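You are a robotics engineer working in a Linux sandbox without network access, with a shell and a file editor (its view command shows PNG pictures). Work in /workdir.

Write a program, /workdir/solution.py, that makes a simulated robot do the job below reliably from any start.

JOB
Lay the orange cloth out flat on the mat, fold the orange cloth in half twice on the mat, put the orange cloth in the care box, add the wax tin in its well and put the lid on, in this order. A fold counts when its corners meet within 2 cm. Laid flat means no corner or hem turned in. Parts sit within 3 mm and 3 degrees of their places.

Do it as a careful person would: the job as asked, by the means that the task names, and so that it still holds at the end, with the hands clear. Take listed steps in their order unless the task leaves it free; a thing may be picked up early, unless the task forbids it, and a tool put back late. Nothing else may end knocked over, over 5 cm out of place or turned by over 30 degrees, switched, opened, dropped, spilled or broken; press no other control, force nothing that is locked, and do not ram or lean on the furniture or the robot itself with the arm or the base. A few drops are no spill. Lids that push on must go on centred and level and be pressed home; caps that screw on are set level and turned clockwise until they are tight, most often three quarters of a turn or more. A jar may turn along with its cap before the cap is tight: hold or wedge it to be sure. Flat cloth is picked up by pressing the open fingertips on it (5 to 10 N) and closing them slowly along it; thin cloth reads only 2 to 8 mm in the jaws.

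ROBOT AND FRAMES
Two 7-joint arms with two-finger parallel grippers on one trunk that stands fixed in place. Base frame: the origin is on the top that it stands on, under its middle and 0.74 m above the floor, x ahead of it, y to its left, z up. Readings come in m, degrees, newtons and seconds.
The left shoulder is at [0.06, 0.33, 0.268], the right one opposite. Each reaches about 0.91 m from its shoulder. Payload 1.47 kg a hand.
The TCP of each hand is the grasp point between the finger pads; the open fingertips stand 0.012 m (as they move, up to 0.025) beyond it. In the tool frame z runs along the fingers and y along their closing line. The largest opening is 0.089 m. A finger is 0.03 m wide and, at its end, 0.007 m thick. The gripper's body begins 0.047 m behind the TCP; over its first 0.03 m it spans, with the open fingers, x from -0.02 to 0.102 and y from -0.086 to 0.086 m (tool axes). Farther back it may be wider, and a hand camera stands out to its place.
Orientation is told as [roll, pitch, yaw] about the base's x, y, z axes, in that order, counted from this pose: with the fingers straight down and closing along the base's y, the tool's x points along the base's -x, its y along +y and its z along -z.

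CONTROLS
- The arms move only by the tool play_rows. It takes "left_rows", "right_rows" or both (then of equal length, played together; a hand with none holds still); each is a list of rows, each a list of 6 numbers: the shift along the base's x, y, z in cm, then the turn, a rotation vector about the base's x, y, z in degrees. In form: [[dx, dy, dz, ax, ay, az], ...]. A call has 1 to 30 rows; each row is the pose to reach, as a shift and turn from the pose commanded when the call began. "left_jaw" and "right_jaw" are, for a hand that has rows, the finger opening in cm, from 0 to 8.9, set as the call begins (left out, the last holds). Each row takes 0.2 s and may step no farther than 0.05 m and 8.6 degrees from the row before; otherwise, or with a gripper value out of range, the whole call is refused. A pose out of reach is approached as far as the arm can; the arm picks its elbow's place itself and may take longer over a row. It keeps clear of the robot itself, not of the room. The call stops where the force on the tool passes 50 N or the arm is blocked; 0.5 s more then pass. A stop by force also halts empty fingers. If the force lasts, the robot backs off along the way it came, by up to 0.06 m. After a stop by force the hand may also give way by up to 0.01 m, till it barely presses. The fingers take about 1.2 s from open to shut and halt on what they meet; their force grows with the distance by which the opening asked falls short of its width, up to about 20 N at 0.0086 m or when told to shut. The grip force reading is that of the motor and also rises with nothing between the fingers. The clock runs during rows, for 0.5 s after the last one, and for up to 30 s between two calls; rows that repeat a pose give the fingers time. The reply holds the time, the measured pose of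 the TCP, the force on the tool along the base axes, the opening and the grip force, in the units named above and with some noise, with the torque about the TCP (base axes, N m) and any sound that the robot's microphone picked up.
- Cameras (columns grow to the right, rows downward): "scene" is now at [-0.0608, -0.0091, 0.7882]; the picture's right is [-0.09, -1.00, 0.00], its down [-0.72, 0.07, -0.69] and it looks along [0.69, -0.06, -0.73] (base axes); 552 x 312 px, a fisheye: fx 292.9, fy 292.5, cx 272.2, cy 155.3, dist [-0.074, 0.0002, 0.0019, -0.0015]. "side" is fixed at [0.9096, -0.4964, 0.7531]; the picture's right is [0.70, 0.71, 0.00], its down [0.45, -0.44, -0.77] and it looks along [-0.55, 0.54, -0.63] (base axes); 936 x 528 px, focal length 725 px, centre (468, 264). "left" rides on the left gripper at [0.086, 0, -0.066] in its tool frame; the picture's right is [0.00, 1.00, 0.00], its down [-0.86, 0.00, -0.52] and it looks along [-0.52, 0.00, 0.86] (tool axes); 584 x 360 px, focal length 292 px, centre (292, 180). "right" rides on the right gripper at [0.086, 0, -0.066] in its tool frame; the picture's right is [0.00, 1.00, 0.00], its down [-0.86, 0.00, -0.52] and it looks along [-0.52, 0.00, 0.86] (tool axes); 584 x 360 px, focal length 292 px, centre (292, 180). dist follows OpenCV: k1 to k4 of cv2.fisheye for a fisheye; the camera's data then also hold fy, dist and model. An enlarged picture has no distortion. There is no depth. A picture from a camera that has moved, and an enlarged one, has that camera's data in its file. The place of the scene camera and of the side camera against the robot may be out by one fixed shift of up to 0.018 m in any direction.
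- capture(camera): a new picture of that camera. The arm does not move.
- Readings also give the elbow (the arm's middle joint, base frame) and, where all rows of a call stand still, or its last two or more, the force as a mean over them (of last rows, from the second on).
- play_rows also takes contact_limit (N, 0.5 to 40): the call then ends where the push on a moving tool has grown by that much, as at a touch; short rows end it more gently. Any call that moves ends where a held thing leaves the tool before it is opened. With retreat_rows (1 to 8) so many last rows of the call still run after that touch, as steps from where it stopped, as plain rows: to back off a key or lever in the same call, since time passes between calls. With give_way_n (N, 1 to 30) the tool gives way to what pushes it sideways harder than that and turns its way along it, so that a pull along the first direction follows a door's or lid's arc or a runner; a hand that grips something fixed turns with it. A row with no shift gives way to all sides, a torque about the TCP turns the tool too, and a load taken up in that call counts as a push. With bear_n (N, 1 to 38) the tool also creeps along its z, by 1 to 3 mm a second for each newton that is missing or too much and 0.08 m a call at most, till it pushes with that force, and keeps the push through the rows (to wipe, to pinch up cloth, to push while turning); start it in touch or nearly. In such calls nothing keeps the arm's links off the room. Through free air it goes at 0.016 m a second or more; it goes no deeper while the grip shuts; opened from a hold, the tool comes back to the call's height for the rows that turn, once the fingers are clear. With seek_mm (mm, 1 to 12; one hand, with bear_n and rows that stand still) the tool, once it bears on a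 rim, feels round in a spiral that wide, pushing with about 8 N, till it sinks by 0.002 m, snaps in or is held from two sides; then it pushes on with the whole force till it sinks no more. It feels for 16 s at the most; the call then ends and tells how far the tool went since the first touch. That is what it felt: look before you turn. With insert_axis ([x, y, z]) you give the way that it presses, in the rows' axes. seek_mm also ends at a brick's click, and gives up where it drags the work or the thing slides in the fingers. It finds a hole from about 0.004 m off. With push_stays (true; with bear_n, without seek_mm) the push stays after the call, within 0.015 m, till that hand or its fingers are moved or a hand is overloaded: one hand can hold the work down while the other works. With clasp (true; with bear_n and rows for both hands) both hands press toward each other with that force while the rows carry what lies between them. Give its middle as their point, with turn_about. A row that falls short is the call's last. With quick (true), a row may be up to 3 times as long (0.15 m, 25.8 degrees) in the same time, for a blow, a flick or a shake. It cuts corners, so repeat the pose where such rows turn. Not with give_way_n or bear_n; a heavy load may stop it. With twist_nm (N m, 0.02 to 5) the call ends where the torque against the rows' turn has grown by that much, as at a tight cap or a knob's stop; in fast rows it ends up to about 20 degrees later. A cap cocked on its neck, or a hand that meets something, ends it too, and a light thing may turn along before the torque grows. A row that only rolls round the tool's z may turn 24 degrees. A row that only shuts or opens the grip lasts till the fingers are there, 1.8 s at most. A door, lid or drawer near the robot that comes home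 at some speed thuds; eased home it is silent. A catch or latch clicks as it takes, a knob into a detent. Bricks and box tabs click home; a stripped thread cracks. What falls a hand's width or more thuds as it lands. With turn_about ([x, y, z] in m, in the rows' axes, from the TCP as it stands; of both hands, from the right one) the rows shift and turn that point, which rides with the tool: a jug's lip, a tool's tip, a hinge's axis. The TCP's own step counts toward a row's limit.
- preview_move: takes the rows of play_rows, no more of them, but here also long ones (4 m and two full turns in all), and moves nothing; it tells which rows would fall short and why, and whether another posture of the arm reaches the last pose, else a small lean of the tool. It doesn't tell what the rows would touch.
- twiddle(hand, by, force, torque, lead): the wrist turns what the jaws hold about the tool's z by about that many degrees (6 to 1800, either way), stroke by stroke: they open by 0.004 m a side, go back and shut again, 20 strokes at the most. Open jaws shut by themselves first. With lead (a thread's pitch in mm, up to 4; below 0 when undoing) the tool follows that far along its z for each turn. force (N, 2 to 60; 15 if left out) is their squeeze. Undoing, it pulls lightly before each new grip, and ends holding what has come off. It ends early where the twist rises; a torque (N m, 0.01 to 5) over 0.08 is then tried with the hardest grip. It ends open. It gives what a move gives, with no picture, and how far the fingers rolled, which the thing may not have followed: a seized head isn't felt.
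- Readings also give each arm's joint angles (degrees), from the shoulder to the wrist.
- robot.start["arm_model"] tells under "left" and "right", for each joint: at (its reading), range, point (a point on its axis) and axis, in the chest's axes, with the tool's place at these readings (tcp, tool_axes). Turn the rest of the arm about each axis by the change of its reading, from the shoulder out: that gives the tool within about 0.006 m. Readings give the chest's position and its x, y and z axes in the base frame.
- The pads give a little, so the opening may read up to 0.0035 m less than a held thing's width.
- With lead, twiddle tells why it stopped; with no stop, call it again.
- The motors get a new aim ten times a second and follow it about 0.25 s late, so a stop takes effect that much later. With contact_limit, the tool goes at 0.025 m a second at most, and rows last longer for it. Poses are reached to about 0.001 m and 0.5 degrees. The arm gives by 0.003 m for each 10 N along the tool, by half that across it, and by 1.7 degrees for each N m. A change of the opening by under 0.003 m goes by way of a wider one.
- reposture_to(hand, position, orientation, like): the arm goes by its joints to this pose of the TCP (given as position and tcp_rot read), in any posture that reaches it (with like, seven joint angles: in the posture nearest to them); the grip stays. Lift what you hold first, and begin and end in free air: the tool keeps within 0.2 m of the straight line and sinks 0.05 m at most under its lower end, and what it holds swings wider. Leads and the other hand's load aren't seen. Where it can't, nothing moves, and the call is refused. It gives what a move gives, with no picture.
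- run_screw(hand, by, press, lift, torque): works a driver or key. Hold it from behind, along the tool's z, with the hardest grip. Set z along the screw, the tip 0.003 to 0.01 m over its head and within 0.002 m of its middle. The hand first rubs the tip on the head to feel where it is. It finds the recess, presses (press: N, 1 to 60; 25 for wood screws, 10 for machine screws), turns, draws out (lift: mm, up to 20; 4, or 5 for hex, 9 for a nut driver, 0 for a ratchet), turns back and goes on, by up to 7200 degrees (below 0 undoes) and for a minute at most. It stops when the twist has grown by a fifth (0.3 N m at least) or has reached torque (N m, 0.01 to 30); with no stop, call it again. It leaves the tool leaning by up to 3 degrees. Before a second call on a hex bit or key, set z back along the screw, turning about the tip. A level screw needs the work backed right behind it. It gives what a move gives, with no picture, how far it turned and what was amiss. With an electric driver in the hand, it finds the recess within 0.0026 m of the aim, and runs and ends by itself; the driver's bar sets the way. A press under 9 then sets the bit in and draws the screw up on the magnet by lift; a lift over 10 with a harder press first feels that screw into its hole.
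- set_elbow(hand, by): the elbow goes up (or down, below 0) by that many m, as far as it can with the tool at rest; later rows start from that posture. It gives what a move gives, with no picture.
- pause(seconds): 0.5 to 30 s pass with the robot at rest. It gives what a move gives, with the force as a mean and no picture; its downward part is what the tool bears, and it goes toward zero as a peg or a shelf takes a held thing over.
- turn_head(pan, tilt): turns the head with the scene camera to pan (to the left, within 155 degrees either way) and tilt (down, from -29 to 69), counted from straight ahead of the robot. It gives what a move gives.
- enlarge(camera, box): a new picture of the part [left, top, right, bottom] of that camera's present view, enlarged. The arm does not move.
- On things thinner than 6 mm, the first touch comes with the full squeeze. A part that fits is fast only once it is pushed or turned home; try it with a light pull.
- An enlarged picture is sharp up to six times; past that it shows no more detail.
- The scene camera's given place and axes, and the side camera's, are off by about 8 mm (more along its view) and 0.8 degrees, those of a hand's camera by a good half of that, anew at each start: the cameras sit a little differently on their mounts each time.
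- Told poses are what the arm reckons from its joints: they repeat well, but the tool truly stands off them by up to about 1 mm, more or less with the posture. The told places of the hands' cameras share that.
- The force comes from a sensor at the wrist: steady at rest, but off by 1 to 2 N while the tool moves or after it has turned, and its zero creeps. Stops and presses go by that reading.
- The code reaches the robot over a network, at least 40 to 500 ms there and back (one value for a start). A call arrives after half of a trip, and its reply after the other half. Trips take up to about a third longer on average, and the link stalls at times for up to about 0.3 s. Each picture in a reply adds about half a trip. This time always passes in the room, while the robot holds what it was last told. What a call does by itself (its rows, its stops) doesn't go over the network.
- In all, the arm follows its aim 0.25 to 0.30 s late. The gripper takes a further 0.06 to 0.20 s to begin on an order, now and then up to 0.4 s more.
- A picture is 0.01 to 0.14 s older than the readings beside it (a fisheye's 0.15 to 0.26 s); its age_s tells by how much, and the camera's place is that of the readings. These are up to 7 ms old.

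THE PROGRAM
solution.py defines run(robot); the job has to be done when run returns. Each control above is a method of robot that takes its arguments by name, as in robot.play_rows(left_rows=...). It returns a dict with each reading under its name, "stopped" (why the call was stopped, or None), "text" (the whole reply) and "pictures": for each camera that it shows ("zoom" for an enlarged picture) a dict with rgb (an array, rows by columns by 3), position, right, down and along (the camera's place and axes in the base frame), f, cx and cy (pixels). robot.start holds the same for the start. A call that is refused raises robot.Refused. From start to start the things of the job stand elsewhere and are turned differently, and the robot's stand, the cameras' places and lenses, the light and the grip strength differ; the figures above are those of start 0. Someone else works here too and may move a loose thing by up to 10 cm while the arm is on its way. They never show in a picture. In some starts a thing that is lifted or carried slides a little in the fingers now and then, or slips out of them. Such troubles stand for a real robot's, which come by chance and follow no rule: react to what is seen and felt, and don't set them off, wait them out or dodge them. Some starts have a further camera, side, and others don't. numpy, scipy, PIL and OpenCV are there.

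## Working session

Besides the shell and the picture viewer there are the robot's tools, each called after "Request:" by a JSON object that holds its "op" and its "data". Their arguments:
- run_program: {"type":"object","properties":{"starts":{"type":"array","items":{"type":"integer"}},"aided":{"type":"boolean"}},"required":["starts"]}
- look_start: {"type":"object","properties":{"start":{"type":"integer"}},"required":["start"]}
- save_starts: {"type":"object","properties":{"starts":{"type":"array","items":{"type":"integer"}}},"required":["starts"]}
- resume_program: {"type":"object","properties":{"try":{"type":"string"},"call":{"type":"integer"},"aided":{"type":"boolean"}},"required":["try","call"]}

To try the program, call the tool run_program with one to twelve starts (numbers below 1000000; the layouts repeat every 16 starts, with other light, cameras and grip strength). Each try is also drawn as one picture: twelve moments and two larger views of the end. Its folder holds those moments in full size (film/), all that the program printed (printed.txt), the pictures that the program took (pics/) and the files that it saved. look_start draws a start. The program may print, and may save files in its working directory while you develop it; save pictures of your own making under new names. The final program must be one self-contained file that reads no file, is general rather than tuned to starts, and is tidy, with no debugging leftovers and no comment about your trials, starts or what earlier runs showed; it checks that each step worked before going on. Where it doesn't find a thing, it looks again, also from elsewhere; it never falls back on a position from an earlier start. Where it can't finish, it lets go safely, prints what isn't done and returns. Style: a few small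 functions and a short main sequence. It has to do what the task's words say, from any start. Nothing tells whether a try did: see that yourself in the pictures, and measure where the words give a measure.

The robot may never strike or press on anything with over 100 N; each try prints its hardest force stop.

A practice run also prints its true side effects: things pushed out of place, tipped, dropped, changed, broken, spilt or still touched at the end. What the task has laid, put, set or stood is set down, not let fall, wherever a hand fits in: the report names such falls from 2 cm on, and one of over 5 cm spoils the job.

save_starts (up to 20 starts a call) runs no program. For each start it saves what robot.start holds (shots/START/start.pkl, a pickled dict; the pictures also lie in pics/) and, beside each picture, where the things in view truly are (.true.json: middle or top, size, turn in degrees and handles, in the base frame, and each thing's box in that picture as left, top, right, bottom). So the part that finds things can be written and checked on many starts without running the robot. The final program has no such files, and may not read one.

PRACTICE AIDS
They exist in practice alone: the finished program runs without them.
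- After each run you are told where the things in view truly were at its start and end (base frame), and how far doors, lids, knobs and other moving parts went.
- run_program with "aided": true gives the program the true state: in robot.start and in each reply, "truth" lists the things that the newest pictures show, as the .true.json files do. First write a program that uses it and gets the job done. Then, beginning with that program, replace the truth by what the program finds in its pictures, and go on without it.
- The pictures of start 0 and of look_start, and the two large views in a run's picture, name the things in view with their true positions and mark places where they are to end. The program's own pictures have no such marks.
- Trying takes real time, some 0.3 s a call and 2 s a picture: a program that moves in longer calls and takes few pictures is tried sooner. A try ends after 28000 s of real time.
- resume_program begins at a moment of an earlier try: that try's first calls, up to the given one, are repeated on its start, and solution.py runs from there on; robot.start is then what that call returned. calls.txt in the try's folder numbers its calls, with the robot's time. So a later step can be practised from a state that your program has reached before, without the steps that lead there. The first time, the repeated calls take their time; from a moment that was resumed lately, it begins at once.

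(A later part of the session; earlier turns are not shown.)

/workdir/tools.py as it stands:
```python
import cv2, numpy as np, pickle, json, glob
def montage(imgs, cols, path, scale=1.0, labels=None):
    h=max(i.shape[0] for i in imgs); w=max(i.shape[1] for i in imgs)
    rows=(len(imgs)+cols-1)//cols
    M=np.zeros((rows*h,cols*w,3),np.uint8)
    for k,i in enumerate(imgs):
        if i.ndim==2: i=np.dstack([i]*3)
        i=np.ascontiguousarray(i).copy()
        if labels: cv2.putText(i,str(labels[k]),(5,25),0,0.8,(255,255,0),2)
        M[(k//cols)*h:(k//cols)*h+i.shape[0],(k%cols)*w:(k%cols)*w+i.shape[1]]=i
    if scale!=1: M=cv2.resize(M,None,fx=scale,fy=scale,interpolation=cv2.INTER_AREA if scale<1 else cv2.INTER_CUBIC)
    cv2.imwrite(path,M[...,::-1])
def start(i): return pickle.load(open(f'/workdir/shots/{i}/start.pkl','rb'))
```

```bash
cd /workdir && cat src/lib1.py src/lib5.py src/lib6.py src/lib7.py src/lib8.py src/lib9.py
```

```text
L=0.30
UP=np.array([0,0,1.])
def v3(p,z): return np.array([p[0],p[1],z],float)
def unit(v): return v/np.linalg.norm(v)
def lean(h,p,phi):
    d=np.array(p[:2])-SH[h]; r=np.linalg.norm(d); az=ang(d)
    if r<.195: return down(phi,np.degrees(np.arcsin((.195-r)/.25)),az+180)
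    for t in np.arange(0,60,.5):
        a=np.radians(t); wr=r-.247*np.sin(a)-.076*np.cos(a); wz=p[2]+.247*np.cos(a)-.076*np.sin(a)-.268
        if np.hypot(wr,wz)<.625: break
    return down(phi,t,az)
def project(pic,P):
    d=np.asarray(P,float)-pic['position']; z=d@pic['along']
    return np.stack([pic['f']*(d@pic['right'])/z+pic['cx'],pic['f']*(d@pic['down'])/z+pic['cy']],-1)
def ray(pic,uv):
    uv=np.asarray(uv,float)
    return pic['along']+((uv[...,0]-pic['cx'])/pic['f'])[...,None]*pic['right']+((uv[...,1]-pic['cy'])/pic['f'])[...,None]*pic['down']
def onplane(pic,uv,z):
    d=ray(pic,uv); return pic['position']+d*((z-pic['position'][2])/d[...,2])[...,None]
def orange(rgb):
    f=cv2.GaussianBlur(rgb,(0,0),.8).astype(np.float32)+4; r,g,bl=f[...,0],f[...,1],f[...,2]
    return ((r>1.15*g)&(r>1.5*bl)&(g>bl*.95)&(g>.25*r)).astype(np.uint8)
class Top:
    """top view, 1 mm a pixel; up is +x, left is +y"""
    def __init__(s,pic,c,z=.006,half=.3):
        s.c=np.array(c[:2],float); s.n=int(half*2000); s.half=half; s.z=z
        j,i=np.meshgrid(np.arange(s.n),np.arange(s.n))
        uv=project(pic,np.dstack([s.xy(np.dstack([j,i])),np.full(i.shape,z)])).astype(np.float32)
        s.rgb=cv2.remap(pic['rgb'],uv[...,0]-.5,uv[...,1]-.5,cv2.INTER_LINEAR)
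        m=cv2.morphologyEx(orange(s.rgb),cv2.MORPH_CLOSE,np.ones((5,5),np.uint8))
        m=cv2.morphologyEx(m,cv2.MORPH_OPEN,np.ones((3,3),np.uint8))
        cs=cv2.findContours(m,cv2.RETR_EXTERNAL,cv2.CHAIN_APPROX_NONE)[0]
        k=max(cs,key=cv2.contourArea); s.mask=cv2.drawContours(np.zeros_like(m),[k],-1,1,-1)
        s.area=s.mask.sum()*1e-6; s.out=s.xy(k[:,0]); s.mid=s.xy(np.argwhere(s.mask).mean(0)[::-1])
    def xy(s,px): px=np.asarray(px,float); return s.c+s.half-px[...,::-1]/1000
    def px(s,xy): return ((s.c+s.half-np.asarray(xy,float)[...,:2])*1000)[...,::-1]
def resample(P,step=.002):
    P=np.vstack([P,P[:1]]); d=np.r_[0,np.cumsum(np.linalg.norm(np.diff(P,axis=0),axis=1))]
    t=np.arange(0,d[-1],step); return np.c_[np.interp(t,d,P[:,0]),np.interp(t,d,P[:,1])]
def cross(a,b): return a[...,0]*b[...,1]-a[...,1]*b[...,0]
def tips(top):
    P=resample(top.out)
    if cross(P,np.roll(P,-1,0)).sum()<0: P=P[::-1]
    def angle(k):
        a=np.roll(P,k,0)-P; c=np.roll(P,-k,0)-P
        return np.degrees(np.arctan2(cross(c,a),(a*c).sum(1)))%360,np.degrees(np.arctan2(c[:,1],c[:,0]))
    a1,_=angle(8); a2,d2=angle(20); sc=(a1+a2)/2; out=[]
    for i in range(len(P)):
        if sc[i]<140 and sc[i]<=sc[np.arange(i-12,i+13)%len(P)].min():
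            out.append(dict(p=P[i],a=a2[i],a1=a1[i],b=u(d2[i]+a2[i]/2)[:2],i=i))
    return out,P
N=[0]
def debug(b,top,T,marks=(),txt=''):
    im=top.rgb.copy(); I=lambda p:tuple(int(x) for x in top.px(p))
    for t in T: cv2.putText(im,'%d'%t['a'],I(t['p']-t['b']*.02),0,.5,(255,255,255),1)
    try:
        for k,c in enumerate(b.thing('orange cloth')['own_corners']): cv2.circle(im,I(c),5,(0,255,255),1); cv2.putText(im,str(k),tuple(np.add(I(c),(6,12))),0,.45,(0,255,255),1)
    except Exception: pass
    for p,phi in marks:
        for sg in (-1,1):
            q=np.array(p[:2])+sg*u(phi+90)[:2]*.026; cv2.line(im,I(q-u(phi)[:2]*.015),I(q+u(phi)[:2]*.015),(255,0,255),4)
    cv2.putText(im,txt,(5,590),0,.9,(255,255,0),2)
    cv2.imwrite('dbg_%02d.png'%N[0],im[...,::-1]); N[0]+=1
PARK={'left':([.33,.42,.3],20),'right':([.3,-.3,.3],0)}
def look(b,c,h='left',height=.54):
    o='right' if h=='left' else 'left'
    phi=b.az(h,c); R=down(phi,21); p=v3(c,height)-R@np.array([.086,0,-.066])
    b.travel({h:(p,R),o:(PARK[o][0],down(PARK[o][1]))},step=.05,jaw={h:.089})
    pic=b.cap(h); top=Top(pic,c)
    try:
        t=b.thing('orange cloth'); print('  cloth',t['own_corners'],t['lies_open'],t['top_z'],'area %.3f'%(top.area/L/L),'t',b.st['clock'])
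    except Exception: pass
    return top
def pinch(b,spots,w=.045,force=6):
    b.travel({h:(v3(s[0],.09),lean(h,v3(s[0],.09),s[1])) for h,s in spots.items()},jaw={h:w for h in spots},step=.05)
    b.line({h:[(v3(s[0],.027),lean(h,v3(s[0],.027),s[1]))] for h,s in spots.items()},step=.025)
    b.upd(b.r.play_rows(**{h+'_rows':[Z]*3 for h in spots},bear_n=force)); z=[(b.p(h)[2],b.st[h+'_contact_force'][2]) for h in spots]
    b.upd(b.r.play_rows(**{h+'_rows':[Z]*5 for h in spots},**{h+'_jaw':0 for h in spots},bear_n=force))
    print('  pinch',z,[(b.p(h)[2],b.st[h+'_contact_force'][2],b.st[h+'_opening']) for h in spots],b.st['clock'])
    return all(b.st[h+'_opening']>.0007 for h in spots)
def release(b,hs,w=.04):
    b.upd(b.r.play_rows(**{h+'_rows':[Z]*2 for h in hs},**{h+'_jaw':w*100 for h in hs}))
    b.line({h:[(b.p(h)+UP*.1,None)] for h in hs},step=.035)
def pick_phi(b,h,p,axis):
    return min([axis,axis+180],key=lambda a:abs(wrap(a-b.az(h,p))))
def drag1(b,h,p,phi,end,d,w):
    """pinch at p, lift, lay down along d to end"""
    if not pinch(b,{h:(p,phi)},w): release(b,[h]); return False
    b.line({h:[(v3(p,.2),None)]},step=.05)
    s=v3(end-d*.42,.45); phi=b.az(h,(s[:2]+end)/2); phi=pick_phi(b,h,(s[:2]+end)/2,ang(d))
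    b.travel({h:(s,lean(h,s,phi))},step=.05)
    W=[v3(end-d*k,z) for k,z in ((.36,.38),(.2,.2),(.07,.07),(0,.04))]
    b.line({h:[(q,lean(h,q,phi)) for q in W]},step=.04)
    release(b,[h]); return True
def pair_path(b,keys,phis,step=.04,**kw):
    """keys: (centre3, heading right->left, span); phis: hand turn against the heading"""
    way={h:[] for h in SH}
    for c,th,sp in keys:
        for h,sg in (('left',1),('right',-1)):
            p=c+sg*u(th)*sp/2; way[h].append((p,lean(h,p,th+phis[h])))
    return b.line(way,step=step,**kw)
def lay2(b,pr,pl,O,es,side):
    """side: +1 when the cloth's body lies toward heading+90 (the robot's side)"""
    th=ang(pl-pr); th=es+wrap(th-es); sp=np.linalg.norm(pl-pr); c=(pl+pr)/2
    best=None
    for ol in (0,180):
        for orr in (0,180):
            m=max(abs(wrap(th+ol-b.az('left',pl))),abs(wrap(th+ol-b.az('left',pl))+es-th+b.az('left',pl)+20),abs(wrap(th+orr-b.az('right',pr))),abs(wrap(th+orr-b.az('right',pr))+es-th+b.az('right',pr)-50))
            m+=100*(ol==180 and orr==0)
            if best is None or m<best[0]: best=(m,{'left':ol,'right':orr})
    phis=best[1]
    if not pinch(b,{'left':(pl,th+phis['left']),'right':(pr,th+phis['right'])}): release(b,SH); return False
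    d=-side*u(es+90)[:2]; mid=O+u(es-90)[:2]*.02
    keys=[(v3(c,.15),th,sp)]+[(v3(c+(mid-c)*t,.2+.17*t),th+(es-th)*t,sp) for t in (.33,.66,1)]
    pair_path(b,keys,phis,.05)
    if sp<.215: pair_path(b,[(v3(mid,.37),es,sp)],phis)
    r=pair_path(b,[(v3(mid,.37),es,.40)],phis,.01,contact_limit=3)
    sp2=np.linalg.norm(b.p('left')-b.p('right')); print('  span %.3f -> %.3f'%(sp,sp2),[(b.st[h+'_contact_force'],b.st[h+'_opening']) for h in SH],b.st['clock'])
    sp=sp2-.012
    b.upd(b.r.turn_head(pan=10,tilt=52)) if N[0]<0 else 0
    b.cap('side'); print('  hang',b.thing('orange cloth')['own_corners'],b.p('left'),b.p('right'))
    end=O+d*.122
    sh=-u(es)[:2]*.0
    keys=[(v3(end-d*k,z),es,sp) for k,z in ((.29,.35),(.27,.29),(.2,.2),(.11,.11),(.04,.05),(0,.032))]
    pair_path(b,keys,phis,.035)
    release(b,SH); return True
def tip(b,h): return b.p(h)+b.R(h)[:,2]*ext(b.st[h+'_opening'])
def press(b,hs,F):
    for k in range(3):
        both(b,hs,[Z]*2,bear_n=F)
        if all(b.st[h+'_contact_force'][2]>.55*F for h in hs): return
def go(b,way,**kw):
    """line that goes on after the stop for a thing that left the tool"""
    r=b.line(way,**kw)
    if r['stopped'] and 'left the tool' in r['stopped']: r=b.line({h:w[-1:] for h,w in way.items()},**kw)
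    return r
def rise(b,hs,dz=.07): go(b,{h:[(b.p(h)+UP*dz,None)] for h in hs},step=.035)
def pose(h,p,phi,roll=0,toward=0):
    """fingertips at p"""
    R=pitched(h,p+UP*.025,phi) if p[2]<.03 else None
    if R is None: R=lean(h,p+UP*.025,phi)
    if roll: R=Rot.from_rotvec(np.radians(roll)*u(toward-90)).as_matrix()@R
    return p-R[:,2]*.025+UP*abs(R[2,0])*.015*(p[2]<.03),R
def pair(b,keys,phis,step=.04,**kw):
    """keys: centre, heading, span[, roll toward heading-90]"""
    way={h:[] for h in SH}
    for c,th,sp,*r in keys:
        for h,sg in (('left',1),('right',-1)): way[h].append(pose(h,c+sg*u(th)*sp/2,th+phis[h],r[0] if r else 0,th-90))
    return b.line(way,step=step,**kw)
def span(b): return np.linalg.norm(tip(b,'left')-tip(b,'right'))
def lay(b,cr,cl,O,es,toward,w=.06,pics=False):
    e=unit(cl-cr); th=ang(e); body=(1 if toward else -1)*u(th-90)[:2]
    pr,pl=cr+e*(w/2+.008)+body*.013,cl-e*(w/2+.008)+body*.013
    phis={'left':-90,'right':-90}
    if not pinch(b,{'left':(pl,th-90),'right':(pr,th-90)},w): release(b,SH); return
    if pics: b.cap('left');b.cap('right')
    n=u(es-90)[:2]; E=u(es)[:2]; d=-n if toward else n
    end=O+d*(.137 if toward else .19); c=(pl+pr)/2; sp=np.linalg.norm(pl-pr); top=end-d*(.38 if toward else .33)
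    pair(b,[(v3(c+(top-c)*.25,.15),th,min(sp,.19)),(v3(top,.31),es,.18)],phis,.05)
    pair(b,[(v3(top,.31),es,.25)],phis,.007,contact_limit=1); sp=span(b)-.006; print('span',sp)
    if pics: sidezoom(b,v3(top,.2),.18); own(b,'hang')
    K=((.37,.21),(.27,.18),(.16,.12),(.07,.055),(.015,.02)) if toward else ((.33,.25),(.25,.19),(.16,.13),(.07,.06),(0,.02))
    pair(b,[(v3(end-d*k,z),es,sp) for k,z in K]+[(v3(end,.005),es,sp-.01)]*toward,phis,.035)
    if toward:
        press(b,SH,8); st(b,'down')
        if pics: b.cap('left');b.cap('right')
        both(b,SH,{h:[r[:2]+[-.3*((k+1)/6)**2]+r[3:] for k,r in enumerate(slide(sg*E*.03+d*.004,6))] for h,sg in (('left',1),('right',-1))},jaw=w,bear_n=8); st(b,'open')
    else: both(b,SH,{h:slide(sg*E*.03,4) for h,sg in (('left',1),('right',-1))},jaw=.04)
    rise(b,SH)
def fold1(b,mr,ml,O,es,w=.06):
    """mr, ml: middles of the right and left hems"""
    e=unit(ml-mr); th=ang(e); pr,pl=mr+e*.016,ml-e*.016; phis={'left':0,'right':0}
    for h,p in (('left',pl),('right',pr)): phis[h]=pick_phi(b,h,p,th)-th
    phis={'left':180,'right':0} if 0 else {'left':0,'right':0}
    if not pinch(b,{'left':(pl,th+phis['left']),'right':(pr,th+phis['right'])},w): release(b,SH); return
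    b.cap('left');b.cap('right')
    c=(pl+pr)/2; sp=np.linalg.norm(pl-pr); n=u(es-90)[:2]; d=-n; end=O+d*.05
    pair(b,[(v3(c,.09),th,sp),(v3(c+n*.06,.17),th,sp),(v3(end-d*.23,.19),es,sp)],phis,.035); sidezoom(b,v3(end-d*.23,.1),.16); own(b,'hang')
    pair(b,[(v3(end-d*k,z),es,sp,r) for k,z,r in ((.21,.135,10),(.13,.1,20),(.06,.05,30),(0,.018,35))],phis,.03); sidezoom(b,v3(O,.03),.13); own(b,'down')
    both(b,SH,[Z]*2,jaw=.018)
    go(b,{h:[(b.p(h)+v3(d*.045,.02),None),(b.p(h)+v3(d*.05,.08),None)] for h in SH},step=.02); sidezoom(b,v3(O,.03),.13)
def shot(b,O,txt=''):
    top=look(b,O); debug(b,top,tips(top)[0],[],txt); return np.array(b.thing('orange cloth')['own_corners'])[:,:2]
SG=(('left',1),('right',-1))
def lay(b,cr,cl,O,es,toward,w=.06,pics=False,ins=.014):
    e=unit(cl-cr); th=ang(e); body=(1 if toward else -1)*u(th-90)[:2]
    pr,pl=cr+e*(w/2+ins)+body*.013,cl-e*(w/2+ins)+body*.013
    phis={'left':-90,'right':-90}
    if not pinch(b,{'left':(pl,th-90),'right':(pr,th-90)},w): release(b,SH); return
    if pics: b.cap('left');b.cap('right')
    n=u(es-90)[:2]; E=u(es)[:2]; d=-n if toward else n
    end=O+d*(.137 if toward else .19)-E*(0 if toward else .06); c=(pl+pr)/2; sp=np.linalg.norm(pl-pr); top=end-d*(.38 if toward else .33)
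    pair(b,[(v3(c+(top-c)*.25,.15),th,min(sp,.18)),(v3(top,.31),es,.165)],phis,.05)
    pair(b,[(v3(top,.31),es,.25)],phis,.007,contact_limit=1); sp=span(b)-.006; print('span',sp)
    K=((.37,.21),(.27,.18),(.16,.12),(.07,.06),(.0,.03)) if toward else ((.33,.25),(.25,.19),(.16,.13),(.07,.06),(0,.02))
    pair(b,[(v3(end-d*k,z),es,sp) for k,z in K],phis,.035)
    if toward:
        pair(b,[(v3(end,.018),es,sp-.012),(v3(end,.006),es,sp-.036)],phis,.008)
        if pics: b.cap('left');b.cap('right')
        press(b,SH,8); st(b,'down')
        both(b,SH,{h:[r[:2]+[-.3*((k+1)/8)**2]+r[3:] for k,r in enumerate(slide(sg*E*.06+d*.004,8))] for h,sg in SG},jaw=w,bear_n=8); st(b,'open')
    else: both(b,SH,{h:slide(sg*E*.03,4) for h,sg in SG},jaw=.04)
    rise(b,SH)
def fold1(b,mr,ml,O,es,w=.06):
    e=unit(ml-mr); th=ang(e); pr,pl=mr+e*.016,ml-e*.016; phis={'left':0,'right':0}
    if not pinch(b,{'left':(pl,th+phis['left']),'right':(pr,th+phis['right'])},w): release(b,SH); return
    b.cap('left');b.cap('right')
    c=(pl+pr)/2; sp=np.linalg.norm(pl-pr); d=u(es-90)[:2]; end=O+d*.1-u(es)[:2]*.0
    pair(b,[(v3(c,.09),th,sp),(v3(c-d*.04,.16),th,sp),(v3(end-d*.21,.18),es,sp)],phis,.035); own(b,'hang')
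    pair(b,[(v3(end-d*k,z),es,sp,r) for k,z,r in ((.2,.135,-5),(.13,.1,-15),(.06,.05,-25),(0,.016,-30))],phis,.03); sidezoom(b,v3(O+d*.03,.03),.13); own(b,'down'); st(b,'down')
    both(b,SH,[Z]*2,jaw=.018)
    go(b,{h:[(b.p(h)+v3(d*.04,.015),None),(b.p(h)+v3(d*.045,.08),None)] for h in SH},step=.02); sidezoom(b,v3(O+d*.03,.03),.13)
def pinch(b,spots,w=.06,F=9,shift=None):
    G={h:(p,pitched(h,v3(p,.03),phi)) for h,(p,phi) in spots.items()}
    b.travel({h:(tcp_for(p,R,w,.05),R) for h,(p,R) in G.items()},jaw={h:w for h in spots},step=.05)
    b.line({h:[(tcp_for(p,R,w,.002),R)] for h,(p,R) in G.items()},step=.025)
    press(b,G,F); z=[(float(b.p(h)[2]),b.st[h+'_contact_force'][2]) for h in G]; t0=b.st['clock']
    both(b,G,{h:slide(shift[h],5) for h in G} if shift else [Z]*4,jaw=0,bear_n=F)
    print('  pinch',z,'->',[(float(b.p(h)[2]),b.st[h+'_contact_force'],b.st[h+'_opening']) for h in G],round(b.st['clock']-t0,1))
    return all(b.st[h+'_opening']>.001 for h in spots)
def lay(b,cr,cl,O,es,toward,w=.06,pics=False,ins=.010):
    e=unit(cl-cr); th=ang(e); body=(1 if toward else -1)*u(th-90)[:2]
    pr,pl=cr+e*(w/2+ins)+body*.013,cl-e*(w/2+ins)+body*.013
    phis={'left':-90,'right':-90}
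    if not pinch(b,{'left':(pl,th-90),'right':(pr,th-90)},w,shift={'left':-e*w*.45,'right':e*w*.45}): release(b,SH); return
    if pics: b.cap('left');b.cap('right')
    n=u(es-90)[:2]; E=u(es)[:2]; d=-n if toward else n
    end=O+d*(.137 if toward else .19)-E*(0 if toward else .06); c=(pl+pr)/2; sp=span(b); top=end-d*(.38 if toward else .33); print('span0',sp)
    pair(b,[(v3(c+(top-c)*.25,.15),th,sp-.004),(v3(top,.31),es,sp-.004)],phis,.05); st(b,'up')
    pair(b,[(v3(top,.31),es,sp+.05)],phis,.002,contact_limit=.7); sp=span(b)-.003; print('span',sp); st(b,'taut')
    if pics: b.cap('left');b.cap('right'); sidezoom(b,v3(top,.29),.08)
    K=((.37,.21),(.27,.18),(.16,.12),(.07,.06),(.015,.025)) if toward else ((.33,.25),(.25,.19),(.16,.13),(.07,.06),(0,.02))
    pair(b,[(v3(end-d*k,z),es,sp) for k,z in K],phis,.035)
    if toward:
        if pics: b.cap('left');b.cap('right')
        pair(b,[(v3(end,.005),es,sp)],phis,.01)
        press(b,SH,8); st(b,'down')
        if pics: b.cap('left');b.cap('right')
        both(b,SH,{h:[r[:2]+[-.3*((k+1)/7)**2]+r[3:] for k,r in enumerate(slide(sg*E*.05+d*.004,7))] for h,sg in SG},jaw=w,bear_n=8); st(b,'open')
    else: both(b,SH,{h:slide(sg*E*.03,4) for h,sg in SG},jaw=.04)
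    rise(b,SH)
def lay_over(b,cr,cl,M,es,side,lat=0.,w=.06,pics=False):
    """side +1: body lies toward heading+90 of the held edge"""
    e=unit(cl-cr); th=ang(e); body=side*u(th+90)[:2]
    pr,pl=cr+e*.014+body*(w/2+.006),cl-e*.014+body*(w/2+.006)
    phis={'left':0,'right':0}
    if not pinch(b,{'left':(pl,th),'right':(pr,th)},w): release(b,SH); return
    n=u(es-90)[:2]; E=u(es)[:2]
    end=M+n*.23+E*lat; c=(pl+pr)/2; sp=span(b); top=end-n*.30
    pair(b,[(v3(c+(top-c)*.25,.15),th,sp-.004),(v3(top,.30),es,sp-.004)],phis,.05)
    pair(b,[(v3(top,.30),es,sp+.06)],phis,.004,contact_limit=1); sp=span(b)-.005; print('span',sp); st(b,'taut')
    if pics: sidezoom(b,v3(top,.17),.18); own(b,'hang')
    K=((.30,.25),(.22,.195),(.14,.13),(.07,.065),(.02,.025),(0,.004))
    pair(b,[(v3(end-n*k,z),es,sp) for k,z in K],phis,.035)
    both(b,SH,[Z]*2,jaw=.03)
    go(b,{h:[(b.p(h)+v3(n*.045,0),None),(b.p(h)+v3(n*.05,.09),None)] for h in SH},step=.025)
    if pics: sidezoom(b,v3(end,0),.15)
def draw(b,cr,cl,tr,tl,F=6,w=.07):
    """press on the near hem and slide its corners cr, cl to tr, tl"""
    def spots(r,l):
        e=unit(l-r); th=ang(e); body=u(th-90)[:2]
        return {'left':l-e*(w/2+.02)+body*.013,'right':r+e*(w/2+.02)+body*.013},th-90
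    A,ph0=spots(cr,cl); Bq,ph1=spots(tr,tl); G={}
    for h in SH:
        R=pitched(h,v3(Bq[h],.03),ph0); off=-u(ph0)[:2]*(.014 if abs(R[2,0])>.03 else 0); G[h]=(A[h]+off,R)
    b.travel({h:(tcp_for(p,R,w,.05),R) for h,(p,R) in G.items()},jaw={h:w for h in SH},step=.05)
    b.line({h:[(tcp_for(p,R,w,.002),R)] for h,(p,R) in G.items()},step=.025)
    press(b,SH,F); st(b,'pressed')
    N=max(2,int(np.linalg.norm(tr-cr)/.01))
    both(b,SH,{h:[r[:5]+[(ph1-ph0)*(k+1)/N] for k,r in enumerate(slide(Bq[h]-A[h],N))] for h in SH},bear_n=F); st(b,'drawn')
    rise(b,SH)
def pinchR(b,G,w=.06,F=9):
    """G: hand -> (fingertip middle xy, R)"""
    def at(p,R,gap): return v3(p,.0045+gap+abs(R[2,0])*.015)-R[:,2]*ext(w)
    b.travel({h:(at(p,R,.06),R) for h,(p,R) in G.items()},jaw={h:w for h in G},step=.05)
    b.line({h:[(at(p,R,.003),R)] for h,(p,R) in G.items()},step=.025)
    press(b,G,F); z=[(float(b.p(h)[2]),b.st[h+'_contact_force'][2]) for h in G]; t0=b.st['clock']
    both(b,G,[Z]*4,jaw=0,bear_n=F)
    print('  pinch',z,'->',[(float(b.p(h)[2]),b.st[h+'_contact_force'],b.st[h+'_opening']) for h in G],round(b.st['clock']-t0,1))
    return all(b.st[h+'_opening']>.001 for h in G)
def carry(b,keys,d,step=.03,**kw):
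    """move the held line rigidly: keys (xy of its middle, height, roll with fingers toward d)"""
    T={h:tip(b,h) for h in SH}; c0=(T['left']+T['right'])/2; R0_={h:b.R(h) for h in SH}; way={h:[] for h in SH}
    for c,z,r in keys:
        for h in SH:
            R=Rot.from_rotvec(np.radians(r)*u(ang(d)-90)).as_matrix()@R0_[h]
            way[h].append((T[h]-c0+v3(c,z)-R[:,2]*.025,R))
    return b.line(way,step=step,**kw)
```

```bash
cd /workdir && cat src/e4.py src/e16.py src/e17.py; cat src/lib2.py src/lib3.py src/lib4.py; ls runs | head -80
```

```text
def run(robot):
    b=B(robot); t0=time.time()
    cc=np.array(b.thing('orange cloth')['centre'])[:2]; mt=b.thing('mat'); m=np.array(mt['top'])[:2]; es=mt['yaw']
    O=m if es<60 else m+[.03,-.035]
    top=look(b,cc,'right',.45); T,P=tips(top)
    t=min([t for t in T if np.linalg.norm(t['p']-SH['right'])>.17],key=lambda t:t['a']-300*np.linalg.norm(t['p']-top.mid))
    p=t['p']+t['b']*.03; phi=pick_phi(b,'right',p,ang(t['b'])); debug(b,top,T,[(p,phi)],'heap')
    y=np.array([0,1.]); K=np.array([O[0],O[1]-.03])
    drag1(b,'right',p,phi,K+y*.17,y,.06); last=('one',y)
    for it in range(5):
        top=look(b,O); T,P=tips(top)
        (_,_),(w,hh),_=cv2.minAreaRect((top.out*1000).astype(np.float32)); print('  rect',round(w),round(hh))
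        if top.area>.95*L*L and it>0: debug(b,top,T,[],'flat'); break
        span=max(np.linalg.norm(s['p']-t['p']) for s in T for t in T)
        if last[0]=='one' and span<.35 and it==0:
            t=min(T,key=lambda t:t['p']@last[1]+t['a']*.0005); p=t['p']+t['b']*.035
            phi=pick_phi(b,'right',p,ang(t['b'])); debug(b,top,T,[(p,phi)],'one')
            drag1(b,'right',p,phi,K+y*.17,y,.05); continue
        best=None
        for s in T:
            for t in T:
                v=t['p']-s['p']; d=np.linalg.norm(v)
                if not .2<d<.33 or abs(wrap(ang(v)-(es+90)/2))>75: continue
                off=cross(unit(v),P-s['p']); side=1 if off.mean()>0 else -1; bulge=(-side*off).max()
                cost=abs(d-.295)/.04+(max(0,s['a']-95)+max(0,t['a']-95))/20+bulge/.03
                if last[0]=='two': cost+=(max(0,80-s['a'])+max(0,80-t['a']))/20+(side==last[1])*1.5
                if best is None or cost<best[0]: best=(cost,s,t,side)
        if best is None:
            t=min(T,key=lambda t:t['p'][1]+t['a']*.0005); p=t['p']+t['b']*.035
            phi=pick_phi(b,'right',p,ang(t['b'])); debug(b,top,T,[(p,phi)],'one')
            drag1(b,'right',p,phi,K+y*.17,y,.05); last=('one',y); continue
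        cost,s,t,side=best; pr,pl=s['p']+s['b']*.04,t['p']+t['b']*.04; th=ang(pl-pr)
        debug(b,top,T,[(pr,th),(pl,th)],'two %.1f'%cost); print('two',cost,side)
        lay2(b,pr,pl,O,es,side); last=('two',side)
    else:
        top=look(b,O); debug(b,top,tips(top)[0],[],'end')
    print('real',time.time()-t0)
def run(robot):
    b=B(robot); b.st=robot.play_rows(left_rows=[Z]); O=np.array([.325,.14]); es=90
    b.travel({'left':([.46,.2,.2],down(0))},step=.05)
    pinchR(b,{'right':([.3025,.14],down(180,15,0)),'left':([.424,.14],down(0,8,180))})
    b.cap('left'); b.cap('right')
    c=(tip(b,'left')+tip(b,'right'))[:2]/2; d=np.array([0,1.])
    carry(b,[(c,.06,0)],d); st(b,'up'); b.cap('left'); b.cap('right'); sidezoom(b,v3(c,.04),.12)
    end=c+d*.09
    carry(b,[(c-d*.03,.13,0),(end-d*.2,.17,0)],d); st(b,'hang'); sidezoom(b,v3(end-d*.2,.09),.12); own(b)
    carry(b,[(end-d*k,z,r) for k,z,r in ((.195,.13,-5),(.13,.1,-12),(.06,.05,-20),(0,.018,-25))],d); st(b,'down'); sidezoom(b,v3(c,.02),.12); own(b)
    both(b,SH,[Z]*2,jaw=.022)
    go(b,{h:[(b.p(h)+v3(d*.04,.015),None),(b.p(h)+v3(d*.045,.1),None)] for h in SH},step=.02); sidezoom(b,v3(c,.02),.12)
    b.travel({'right':(PARK['right'][0],down(0))},step=.05)
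    shot(b,O)
def run(robot):
    b=B(robot); b.st=robot.play_rows(left_rows=[Z]); O=np.array([.325,.14]); es=90; h='left'
    d=np.array([0,1.]); D=v3(d,0)
    q=b.p(h); b.line({h:[(q+UP*.07-D*.02,None),(q+UP*.19-D*.04,None)]},step=.03); st(b,'up'); sidezoom(b,q+UP*.1,.12); own(b)
    bay=np.array([.359,.505]); end=bay+d*.045; R=down(0)
    b.line({h:[(v3(end-d*k,z+.025),R) for k,z in ((.2,.2),(.15,.16),(.11,.125),(.05,.06),(0,.016))]},step=.025); st(b,'in'); sidezoom(b,v3(bay,.03),.12); own(b)
    both(b,[h],[Z]*2,jaw=.025); rise(b,[h],.1); sidezoom(b,v3(bay,.03),.12); own(b)
    top=look(b,bay,height=.4); debug(b,top,[])
def sidezoom(b,p,half=.07):
    if not hasattr(b,'sp'): b.sp=b.cap('side')
    c=project(b.sp,np.array(p,float)); d=np.linalg.norm(b.sp['position']-p); k=half*b.sp['f']/d
    return b.zoom('side',[max(0,c[0]-k*1.77),max(0,c[1]-k),min(935,c[0]+k*1.77),min(527,c[1]+k)])
def own(b,tag=''):
    t=b.thing('orange cloth'); print('  own',tag,t['own_corners'],t['lies_open'],t['top_z']); return np.array(t['own_corners'])
def both(b,hs,rows,jaw=None,**kw):
    a={h+'_rows':np.round(rows[h] if isinstance(rows,dict) else rows,3).tolist() for h in hs}
    if jaw is not None: a.update({h+'_jaw':jaw*100 for h in hs})
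    return b.upd(b.r.play_rows(**a,**kw))
def slide(v,n): return [[v[0]*100*(k+1)/n,v[1]*100*(k+1)/n,0,0,0,0] for k in range(n)]
def st(b,tag): print('  ',tag,[(b.st[h+'_position'],b.st[h+'_contact_force'],b.st[h+'_opening']) for h in SH],b.st['clock'])
def tpinch(b,spots,w,F,steps=1,roll=0,tag=''):
    """spots {hand:(xy, closing heading from outer to inner finger)}"""
    G={}
    for h,(p,c) in spots.items():
        phi=pick_phi(b,h,p,c+90); R=lean(h,v3(p,.027),phi); G[h]=(p,Rot.from_rotvec(np.radians(roll)*u(c-90)).as_matrix()@R)
    b.travel({h:(v3(p,.07),R) for h,(p,R) in G.items()},jaw={h:w for h in spots},step=.05)
    ext=.025-.013*(w/.089)**3
    b.line({h:[(v3(p,ext+.006),R)] for h,(p,R) in G.items()},step=.025)
    both(b,G,[Z]*3,bear_n=F); z=[(float(b.p(h)[2]),b.st[h+'_contact_force'][2]) for h in G]; t0=b.st['clock']
    for k in range(steps): both(b,G,[Z]*(5 if steps==1 else 1),jaw=w*(1-(k+1)/steps),bear_n=F)
    print(tag,'w',w,'F',F,'steps',steps,'roll',roll,z,'->',[(float(b.p(h)[2]),b.st[h+'_contact_force'][2],b.st[h+'_opening']) for h in G],round(b.st['clock']-t0,1))
    for h in G: b.cap(h)
    both(b,G,[Z]*4,jaw=w,bear_n=4)
    b.line({h:[(v3(b.p(h),.07),None)] for h in G},step=.035)
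    for h in G: b.cap(h)

def wipe(b,spots,F=3,w=0.,n=5):
    """spots {hand:(xy, vector, phi)}"""
    ext=.025-.013*(w/.089)**3
    b.travel({h:(v3(s[0],.06),lean(h,v3(s[0],.03),s[2])) for h,s in spots.items()},jaw={h:w for h in spots},step=.05)
    b.line({h:[(v3(s[0],ext+.006),None)] for h,s in spots.items()},step=.025)
    both(b,spots,[Z]*2,bear_n=F); f0=[(float(b.p(h)[2]),b.st[h+'_contact_force']) for h in spots]
    both(b,spots,{h:slide(s[1],n) for h,s in spots.items()},bear_n=F)
    print('wipe',f0,[(float(b.p(h)[2]),b.st[h+'_contact_force']) for h in spots])
    b.line({h:[(v3(b.p(h),.07),None)] for h in spots},step=.035)
    for h in spots: b.cap(h)
    own(b)
def reach(h,p,R):
    z=R[:,2]; w=np.array(p)-.247*z-[*SH[h],.268]; rad=w-z*(w@z)
    return np.linalg.norm(w-.076*unit(rad))
def pitched(h,p,phi):
    for t in sorted(np.arange(-45,46,1.),key=abs):
        R=down(phi,t)
        if .165<reach(h,p,R)<.63: return R
    return None
def lean(h,p,phi):
    az=ang(np.array(p[:2])-SH[h])
    for t in sorted(np.arange(-50,50.1,.5),key=abs):
        R=down(phi,t,az)
        if .175<reach(h,p,R)<.625: return R
    return down(phi)
def ext(w): return .025-.013*(w/.089)**3
def try_pinch(b,h,p,c,w,F,steps=1,roll=0,push=0,tag='',keep=False):
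    """c: closing heading, outer finger to inner finger"""
    phi=pick_phi(b,h,p,c+90); R=pitched(h,v3(p,.03),phi); Rr=Rot.from_rotvec(np.radians(roll)*u(c-90)).as_matrix()@R
    tipoff=R[:,2]*ext(w); low=abs(R[2,0])*.015+np.radians(abs(roll))*(w/2+.007)
    q=v3(p,.006+low)-tipoff
    b.travel({h:(q+UP*.035,Rr)},jaw={h:w},step=.05); b.line({h:[(q,None)]},step=.02)
    both(b,[h],[Z]*2,bear_n=F); z=(float(b.p(h)[2]),b.st[h+'_contact_force'][2]); t0=b.st['clock']
    if push: both(b,[h],slide(u(c)*push,3),bear_n=F)
    for k in range(steps): both(b,[h],[Z]*(4 if steps==1 else 1),jaw=w*(1-(k+1)/steps),bear_n=F)
    o=b.st[h+'_opening']
    print(h,tag,'w',w,'F',F,'steps',steps,'roll',roll,'push',push,z,'->',(float(b.p(h)[2]),b.st[h+'_contact_force'][2]),'OPEN',o,round(b.st['clock']-t0,1))
    b.cap(h)
    if o<.001: b.line({h:[(b.p(h)+UP*.03,None)]})
    return o>=.001
def tcp_for(p,R,w,gap):
    return v3(p,.0045+gap+abs(R[2,0])*.015)-R[:,2]*ext(w)
def pinch(b,spots,w=.06,F=9):
    G={h:(p,pitched(h,v3(p,.03),phi)) for h,(p,phi) in spots.items()}
    b.travel({h:(tcp_for(p,R,w,.05),R) for h,(p,R) in G.items()},jaw={h:w for h in spots},step=.05)
    b.line({h:[(tcp_for(p,R,w,.002),R)] for h,(p,R) in G.items()},step=.025)
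    both(b,G,[Z]*2,bear_n=F); z=[(float(b.p(h)[2]),b.st[h+'_contact_force'][2]) for h in G]; t0=b.st['clock']
    both(b,G,[Z]*4,jaw=0,bear_n=F)
    print('  pinch',z,'->',[(float(b.p(h)[2]),b.st[h+'_contact_force'][2],b.st[h+'_opening']) for h in G],round(b.st['clock']-t0,1))
    return all(b.st[h+'_opening']>.001 for h in spots)
def pair_path(b,keys,phis,step=.04,**kw):
    way={h:[] for h in SH}
    for k,(c,th,sp) in enumerate(keys):
        for h,sg in (('left',1),('right',-1)):
            p=c+sg*u(th)*sp/2; R=pitched(h,p+UP*.025,th+phis[h]) if c[2]<.03 else None
            if R is None: R=lean(h,p+UP*.025,th+phis[h])
            way[h].append((p-R[:,2]*.025+UP*abs(R[2,0])*.015*(c[2]<.03),R))
    return b.line(way,step=step,**kw)
def lay_edge(b,cr,cl,O,es,side,mode,w=.06,pics=True):
    e=unit(cl-cr); th=ang(e); n=side*u(th+90)[:2]
    ins,fw=(w/2+.008,.013) if mode=='par' else (.013,w/2+.008)
    pr,pl=cr+e*ins+n*fw,cl-e*ins+n*fw
    phis={'left':-90,'right':-90} if mode=='par' else {'left':0,'right':0}
    ok=pinch(b,{'left':(pl,th+phis['left']),'right':(pr,th+phis['right'])},w)
    if pics: b.cap('left');b.cap('right')
    if not ok: release(b,SH); return
    sp=np.linalg.norm(pl-pr); c=(pl+pr)/2; d=-side*u(es+90)[:2]; end=O+d*(.137 if mode=='par' else .083); mid=O-d*.15
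    sp0=sp
    if mode=='par': sp=L-2*(w+.008)
    else: sp=L-2*ins-.003
    pair_path(b,[(v3(c+(mid-c)*.3,.15),th,min(sp0,sp+.02)),(v3(mid,.32),es,sp)],phis,.05)
    pair_path(b,[(v3(mid,.32),es,sp+.07)],phis,.007,contact_limit=1); st(b,'taut')
    sp=np.linalg.norm((b.p('left')+b.R('left')[:,2]*.025)-(b.p('right')+b.R('right')[:,2]*.025))-.004; print(sp0,sp)
    if pics: sidezoom(b,v3(mid,.2),.18); own(b,'hang')
    E=u(es)[:2]; T=np.linalg.norm(end-mid)
    last=[(v3(end,.02),es,sp),(v3(end,.006),es,sp-.016)] if mode=='par' else [(v3(end+d*.008,.02),es,sp),(v3(end,.006),es,sp)]
    pair_path(b,[(v3(end-d*T*k,z),es,sp) for k,z in ((.9,.26),(.65,.17),(.35,.085),(.1,.03))]+last,phis,.035)
    both(b,SH,[Z]*2,bear_n=9); st(b,'down')
    if pics: b.cap('left');b.cap('right'); own(b,'down')
    out={h:(sg*E*.045+d*.008 if mode=='par' else d*.042+sg*E*.006) for h,sg in (('left',1),('right',-1))}
    both(b,SH,{h:[r[:2]+[-.35*((k+1)/6)**2]+r[3:] for k,r in enumerate(slide(out[h],6))] for h in SH},jaw=w,bear_n=9); st(b,'open')
    b.line({h:[(b.p(h)+UP*.06,None)] for h in SH},step=.035)
    if pics: b.cap('left');b.cap('right')
    top=look(b,O); debug(b,top,tips(top)[0]); return top
002_start4
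003_start4
004_start4
005_start0
005_start1
005_start12
005_start2
005_start4
005_start9
006_start4
007_start0
007_start1
007_start11
007_start2
007_start4
007_start9
008_start9
009_start9
010_start9
011_start9
012_start9
013_start9
014_start9
015_start9
016_start9
017_start9
018_start9
019_start9
020_start9
021_start9
022_start9
023_start0
023_start1
023_start10
023_start13
023_start14
023_start2
023_start3
023_start4
023_start5
023_start6
023_start7
023_start8
024_start9
025_start0
025_start12
025_start13
025_start2
025_start5
025_start7
026_start12
026_start13
026_start4
026_start5
026_start9
```

```bash
cd /workdir && cat dbg.py mont.py tr.py; ls runs/022_start9 runs/022_start9/* | head -60; cat runs/022_start9/printed.txt; cat runs/020_start9/printed.txt; cat runs/018_start9/printed.txt
```

```text
import sys,cv2,glob,os,numpy as np
# usage: dbg.py runprefix size [pattern] [starts]
pre=sys.argv[1]; S=int(sys.argv[2]); pat=sys.argv[3] if len(sys.argv)>3 else 'dbg_*.png'
ds=sorted(glob.glob(f'/workdir/runs/{pre}_start*'),key=lambda d:int(d.split('start')[-1]))
if len(sys.argv)>4: ds=[d for d in ds if d.split('start')[-1] in sys.argv[4].split(',')]
rows=[]
for d in ds:
    ims=[cv2.resize(cv2.imread(f),(S,S),interpolation=cv2.INTER_AREA) for p in pat.split(',') for f in sorted(glob.glob(d+'/'+p))]
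    if ims: cv2.putText(ims[0],d.split('start')[-1],(3,18),0,.6,(0,255,255),2); rows.append(ims)
per=max(1,1950//S); lines=[[]]
for r in rows:
    if lines[-1] and len(lines[-1])+len(r)>per: lines.append([])
    for im in r:
        if len(lines[-1])==per: lines.append([])
        lines[-1].append(im)
n=max(len(l) for l in lines)
cv2.imwrite('/workdir/tmp/m.png',np.vstack([np.hstack(l+[np.zeros((S,S,3),np.uint8)]*(n-len(l))) for l in lines]))
import sys,cv2,glob,os
from tools import montage
# usage: mont.py cols scale files...
cols=int(sys.argv[1]); sc=float(sys.argv[2]); fs=[g for f in sys.argv[3:] for g in sorted(glob.glob(f))]
ims=[cv2.imread(f)[...,::-1] for f in fs]
h=min(i.shape[0] for i in ims) if os.environ.get('MINH') else 360
ims=[cv2.resize(i,None,fx=h/i.shape[0],fy=h/i.shape[0],interpolation=cv2.INTER_AREA) for i in ims]
montage(ims,cols,'/workdir/tmp/m.png',sc,[os.path.basename(f)[:-4] for f in fs])
import sys
# tr.py run t0 t1 [hand]
r,t0,t1=sys.argv[1],float(sys.argv[2]),float(sys.argv[3]); h=sys.argv[4] if len(sys.argv)>4 else 'lr'
for l in open(f'/workdir/runs/{r}/trace.txt'):
    t,rest=l.split(' ',1)
    if t0<=float(t)<=t1:
        a=rest.strip().split(' | ')
        print(t,' | '.join(x.replace(', ',',') for x,k in zip(a,'lr') if k in h))
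runs/022_start9/calls.txt
runs/022_start9/dbg_00.png
runs/022_start9/film.png
runs/022_start9/log.txt
runs/022_start9/printed.txt
runs/022_start9/solution.py
runs/022_start9/trace.txt

runs/022_start9:
calls.txt
dbg_00.png
film
film.png
log.txt
pics
printed.txt
solution.py
trace.txt

runs/022_start9/film:
00_375s.png
01_375s.png
02_375s.png
03_396s.png
04_396s.png
05_396s.png
06_396s.png
07_396s.png
08_396s.png
09_400s.png
10_400s.png
11_400s.png

runs/022_start9/pics:
246_zoom.json
246_zoom.png
249_side.json
249_side.png
250_zoom.json
250_zoom.png
252_zoom.json
252_zoom.png
256_zoom.json
256_zoom.png
258_left.json
258_left.png
```

```bash
cd /workdir && python3 dbg.py 007 260; cat start0/pics/000_scene.true.json 2>/dev/null | head -50; ls start0/pics shots shots/0 shots/0/pics
```

```text
shots:
0
1
10
11
12
13
14
15
2
3
4
5
6
7
8
9

shots/0:
pics
start.pkl

shots/0/pics:
000_left.json
000_left.png
000_left.true.json
000_right.json
000_right.png
000_right.true.json
000_scene.json
000_scene.png
000_scene.true.json
000_side.json
000_side.png
000_side.true.json

start0/pics:
000_left.json
000_left.png
000_right.json
000_right.png
000_scene.json
000_scene.png
000_side.json
000_side.png
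```

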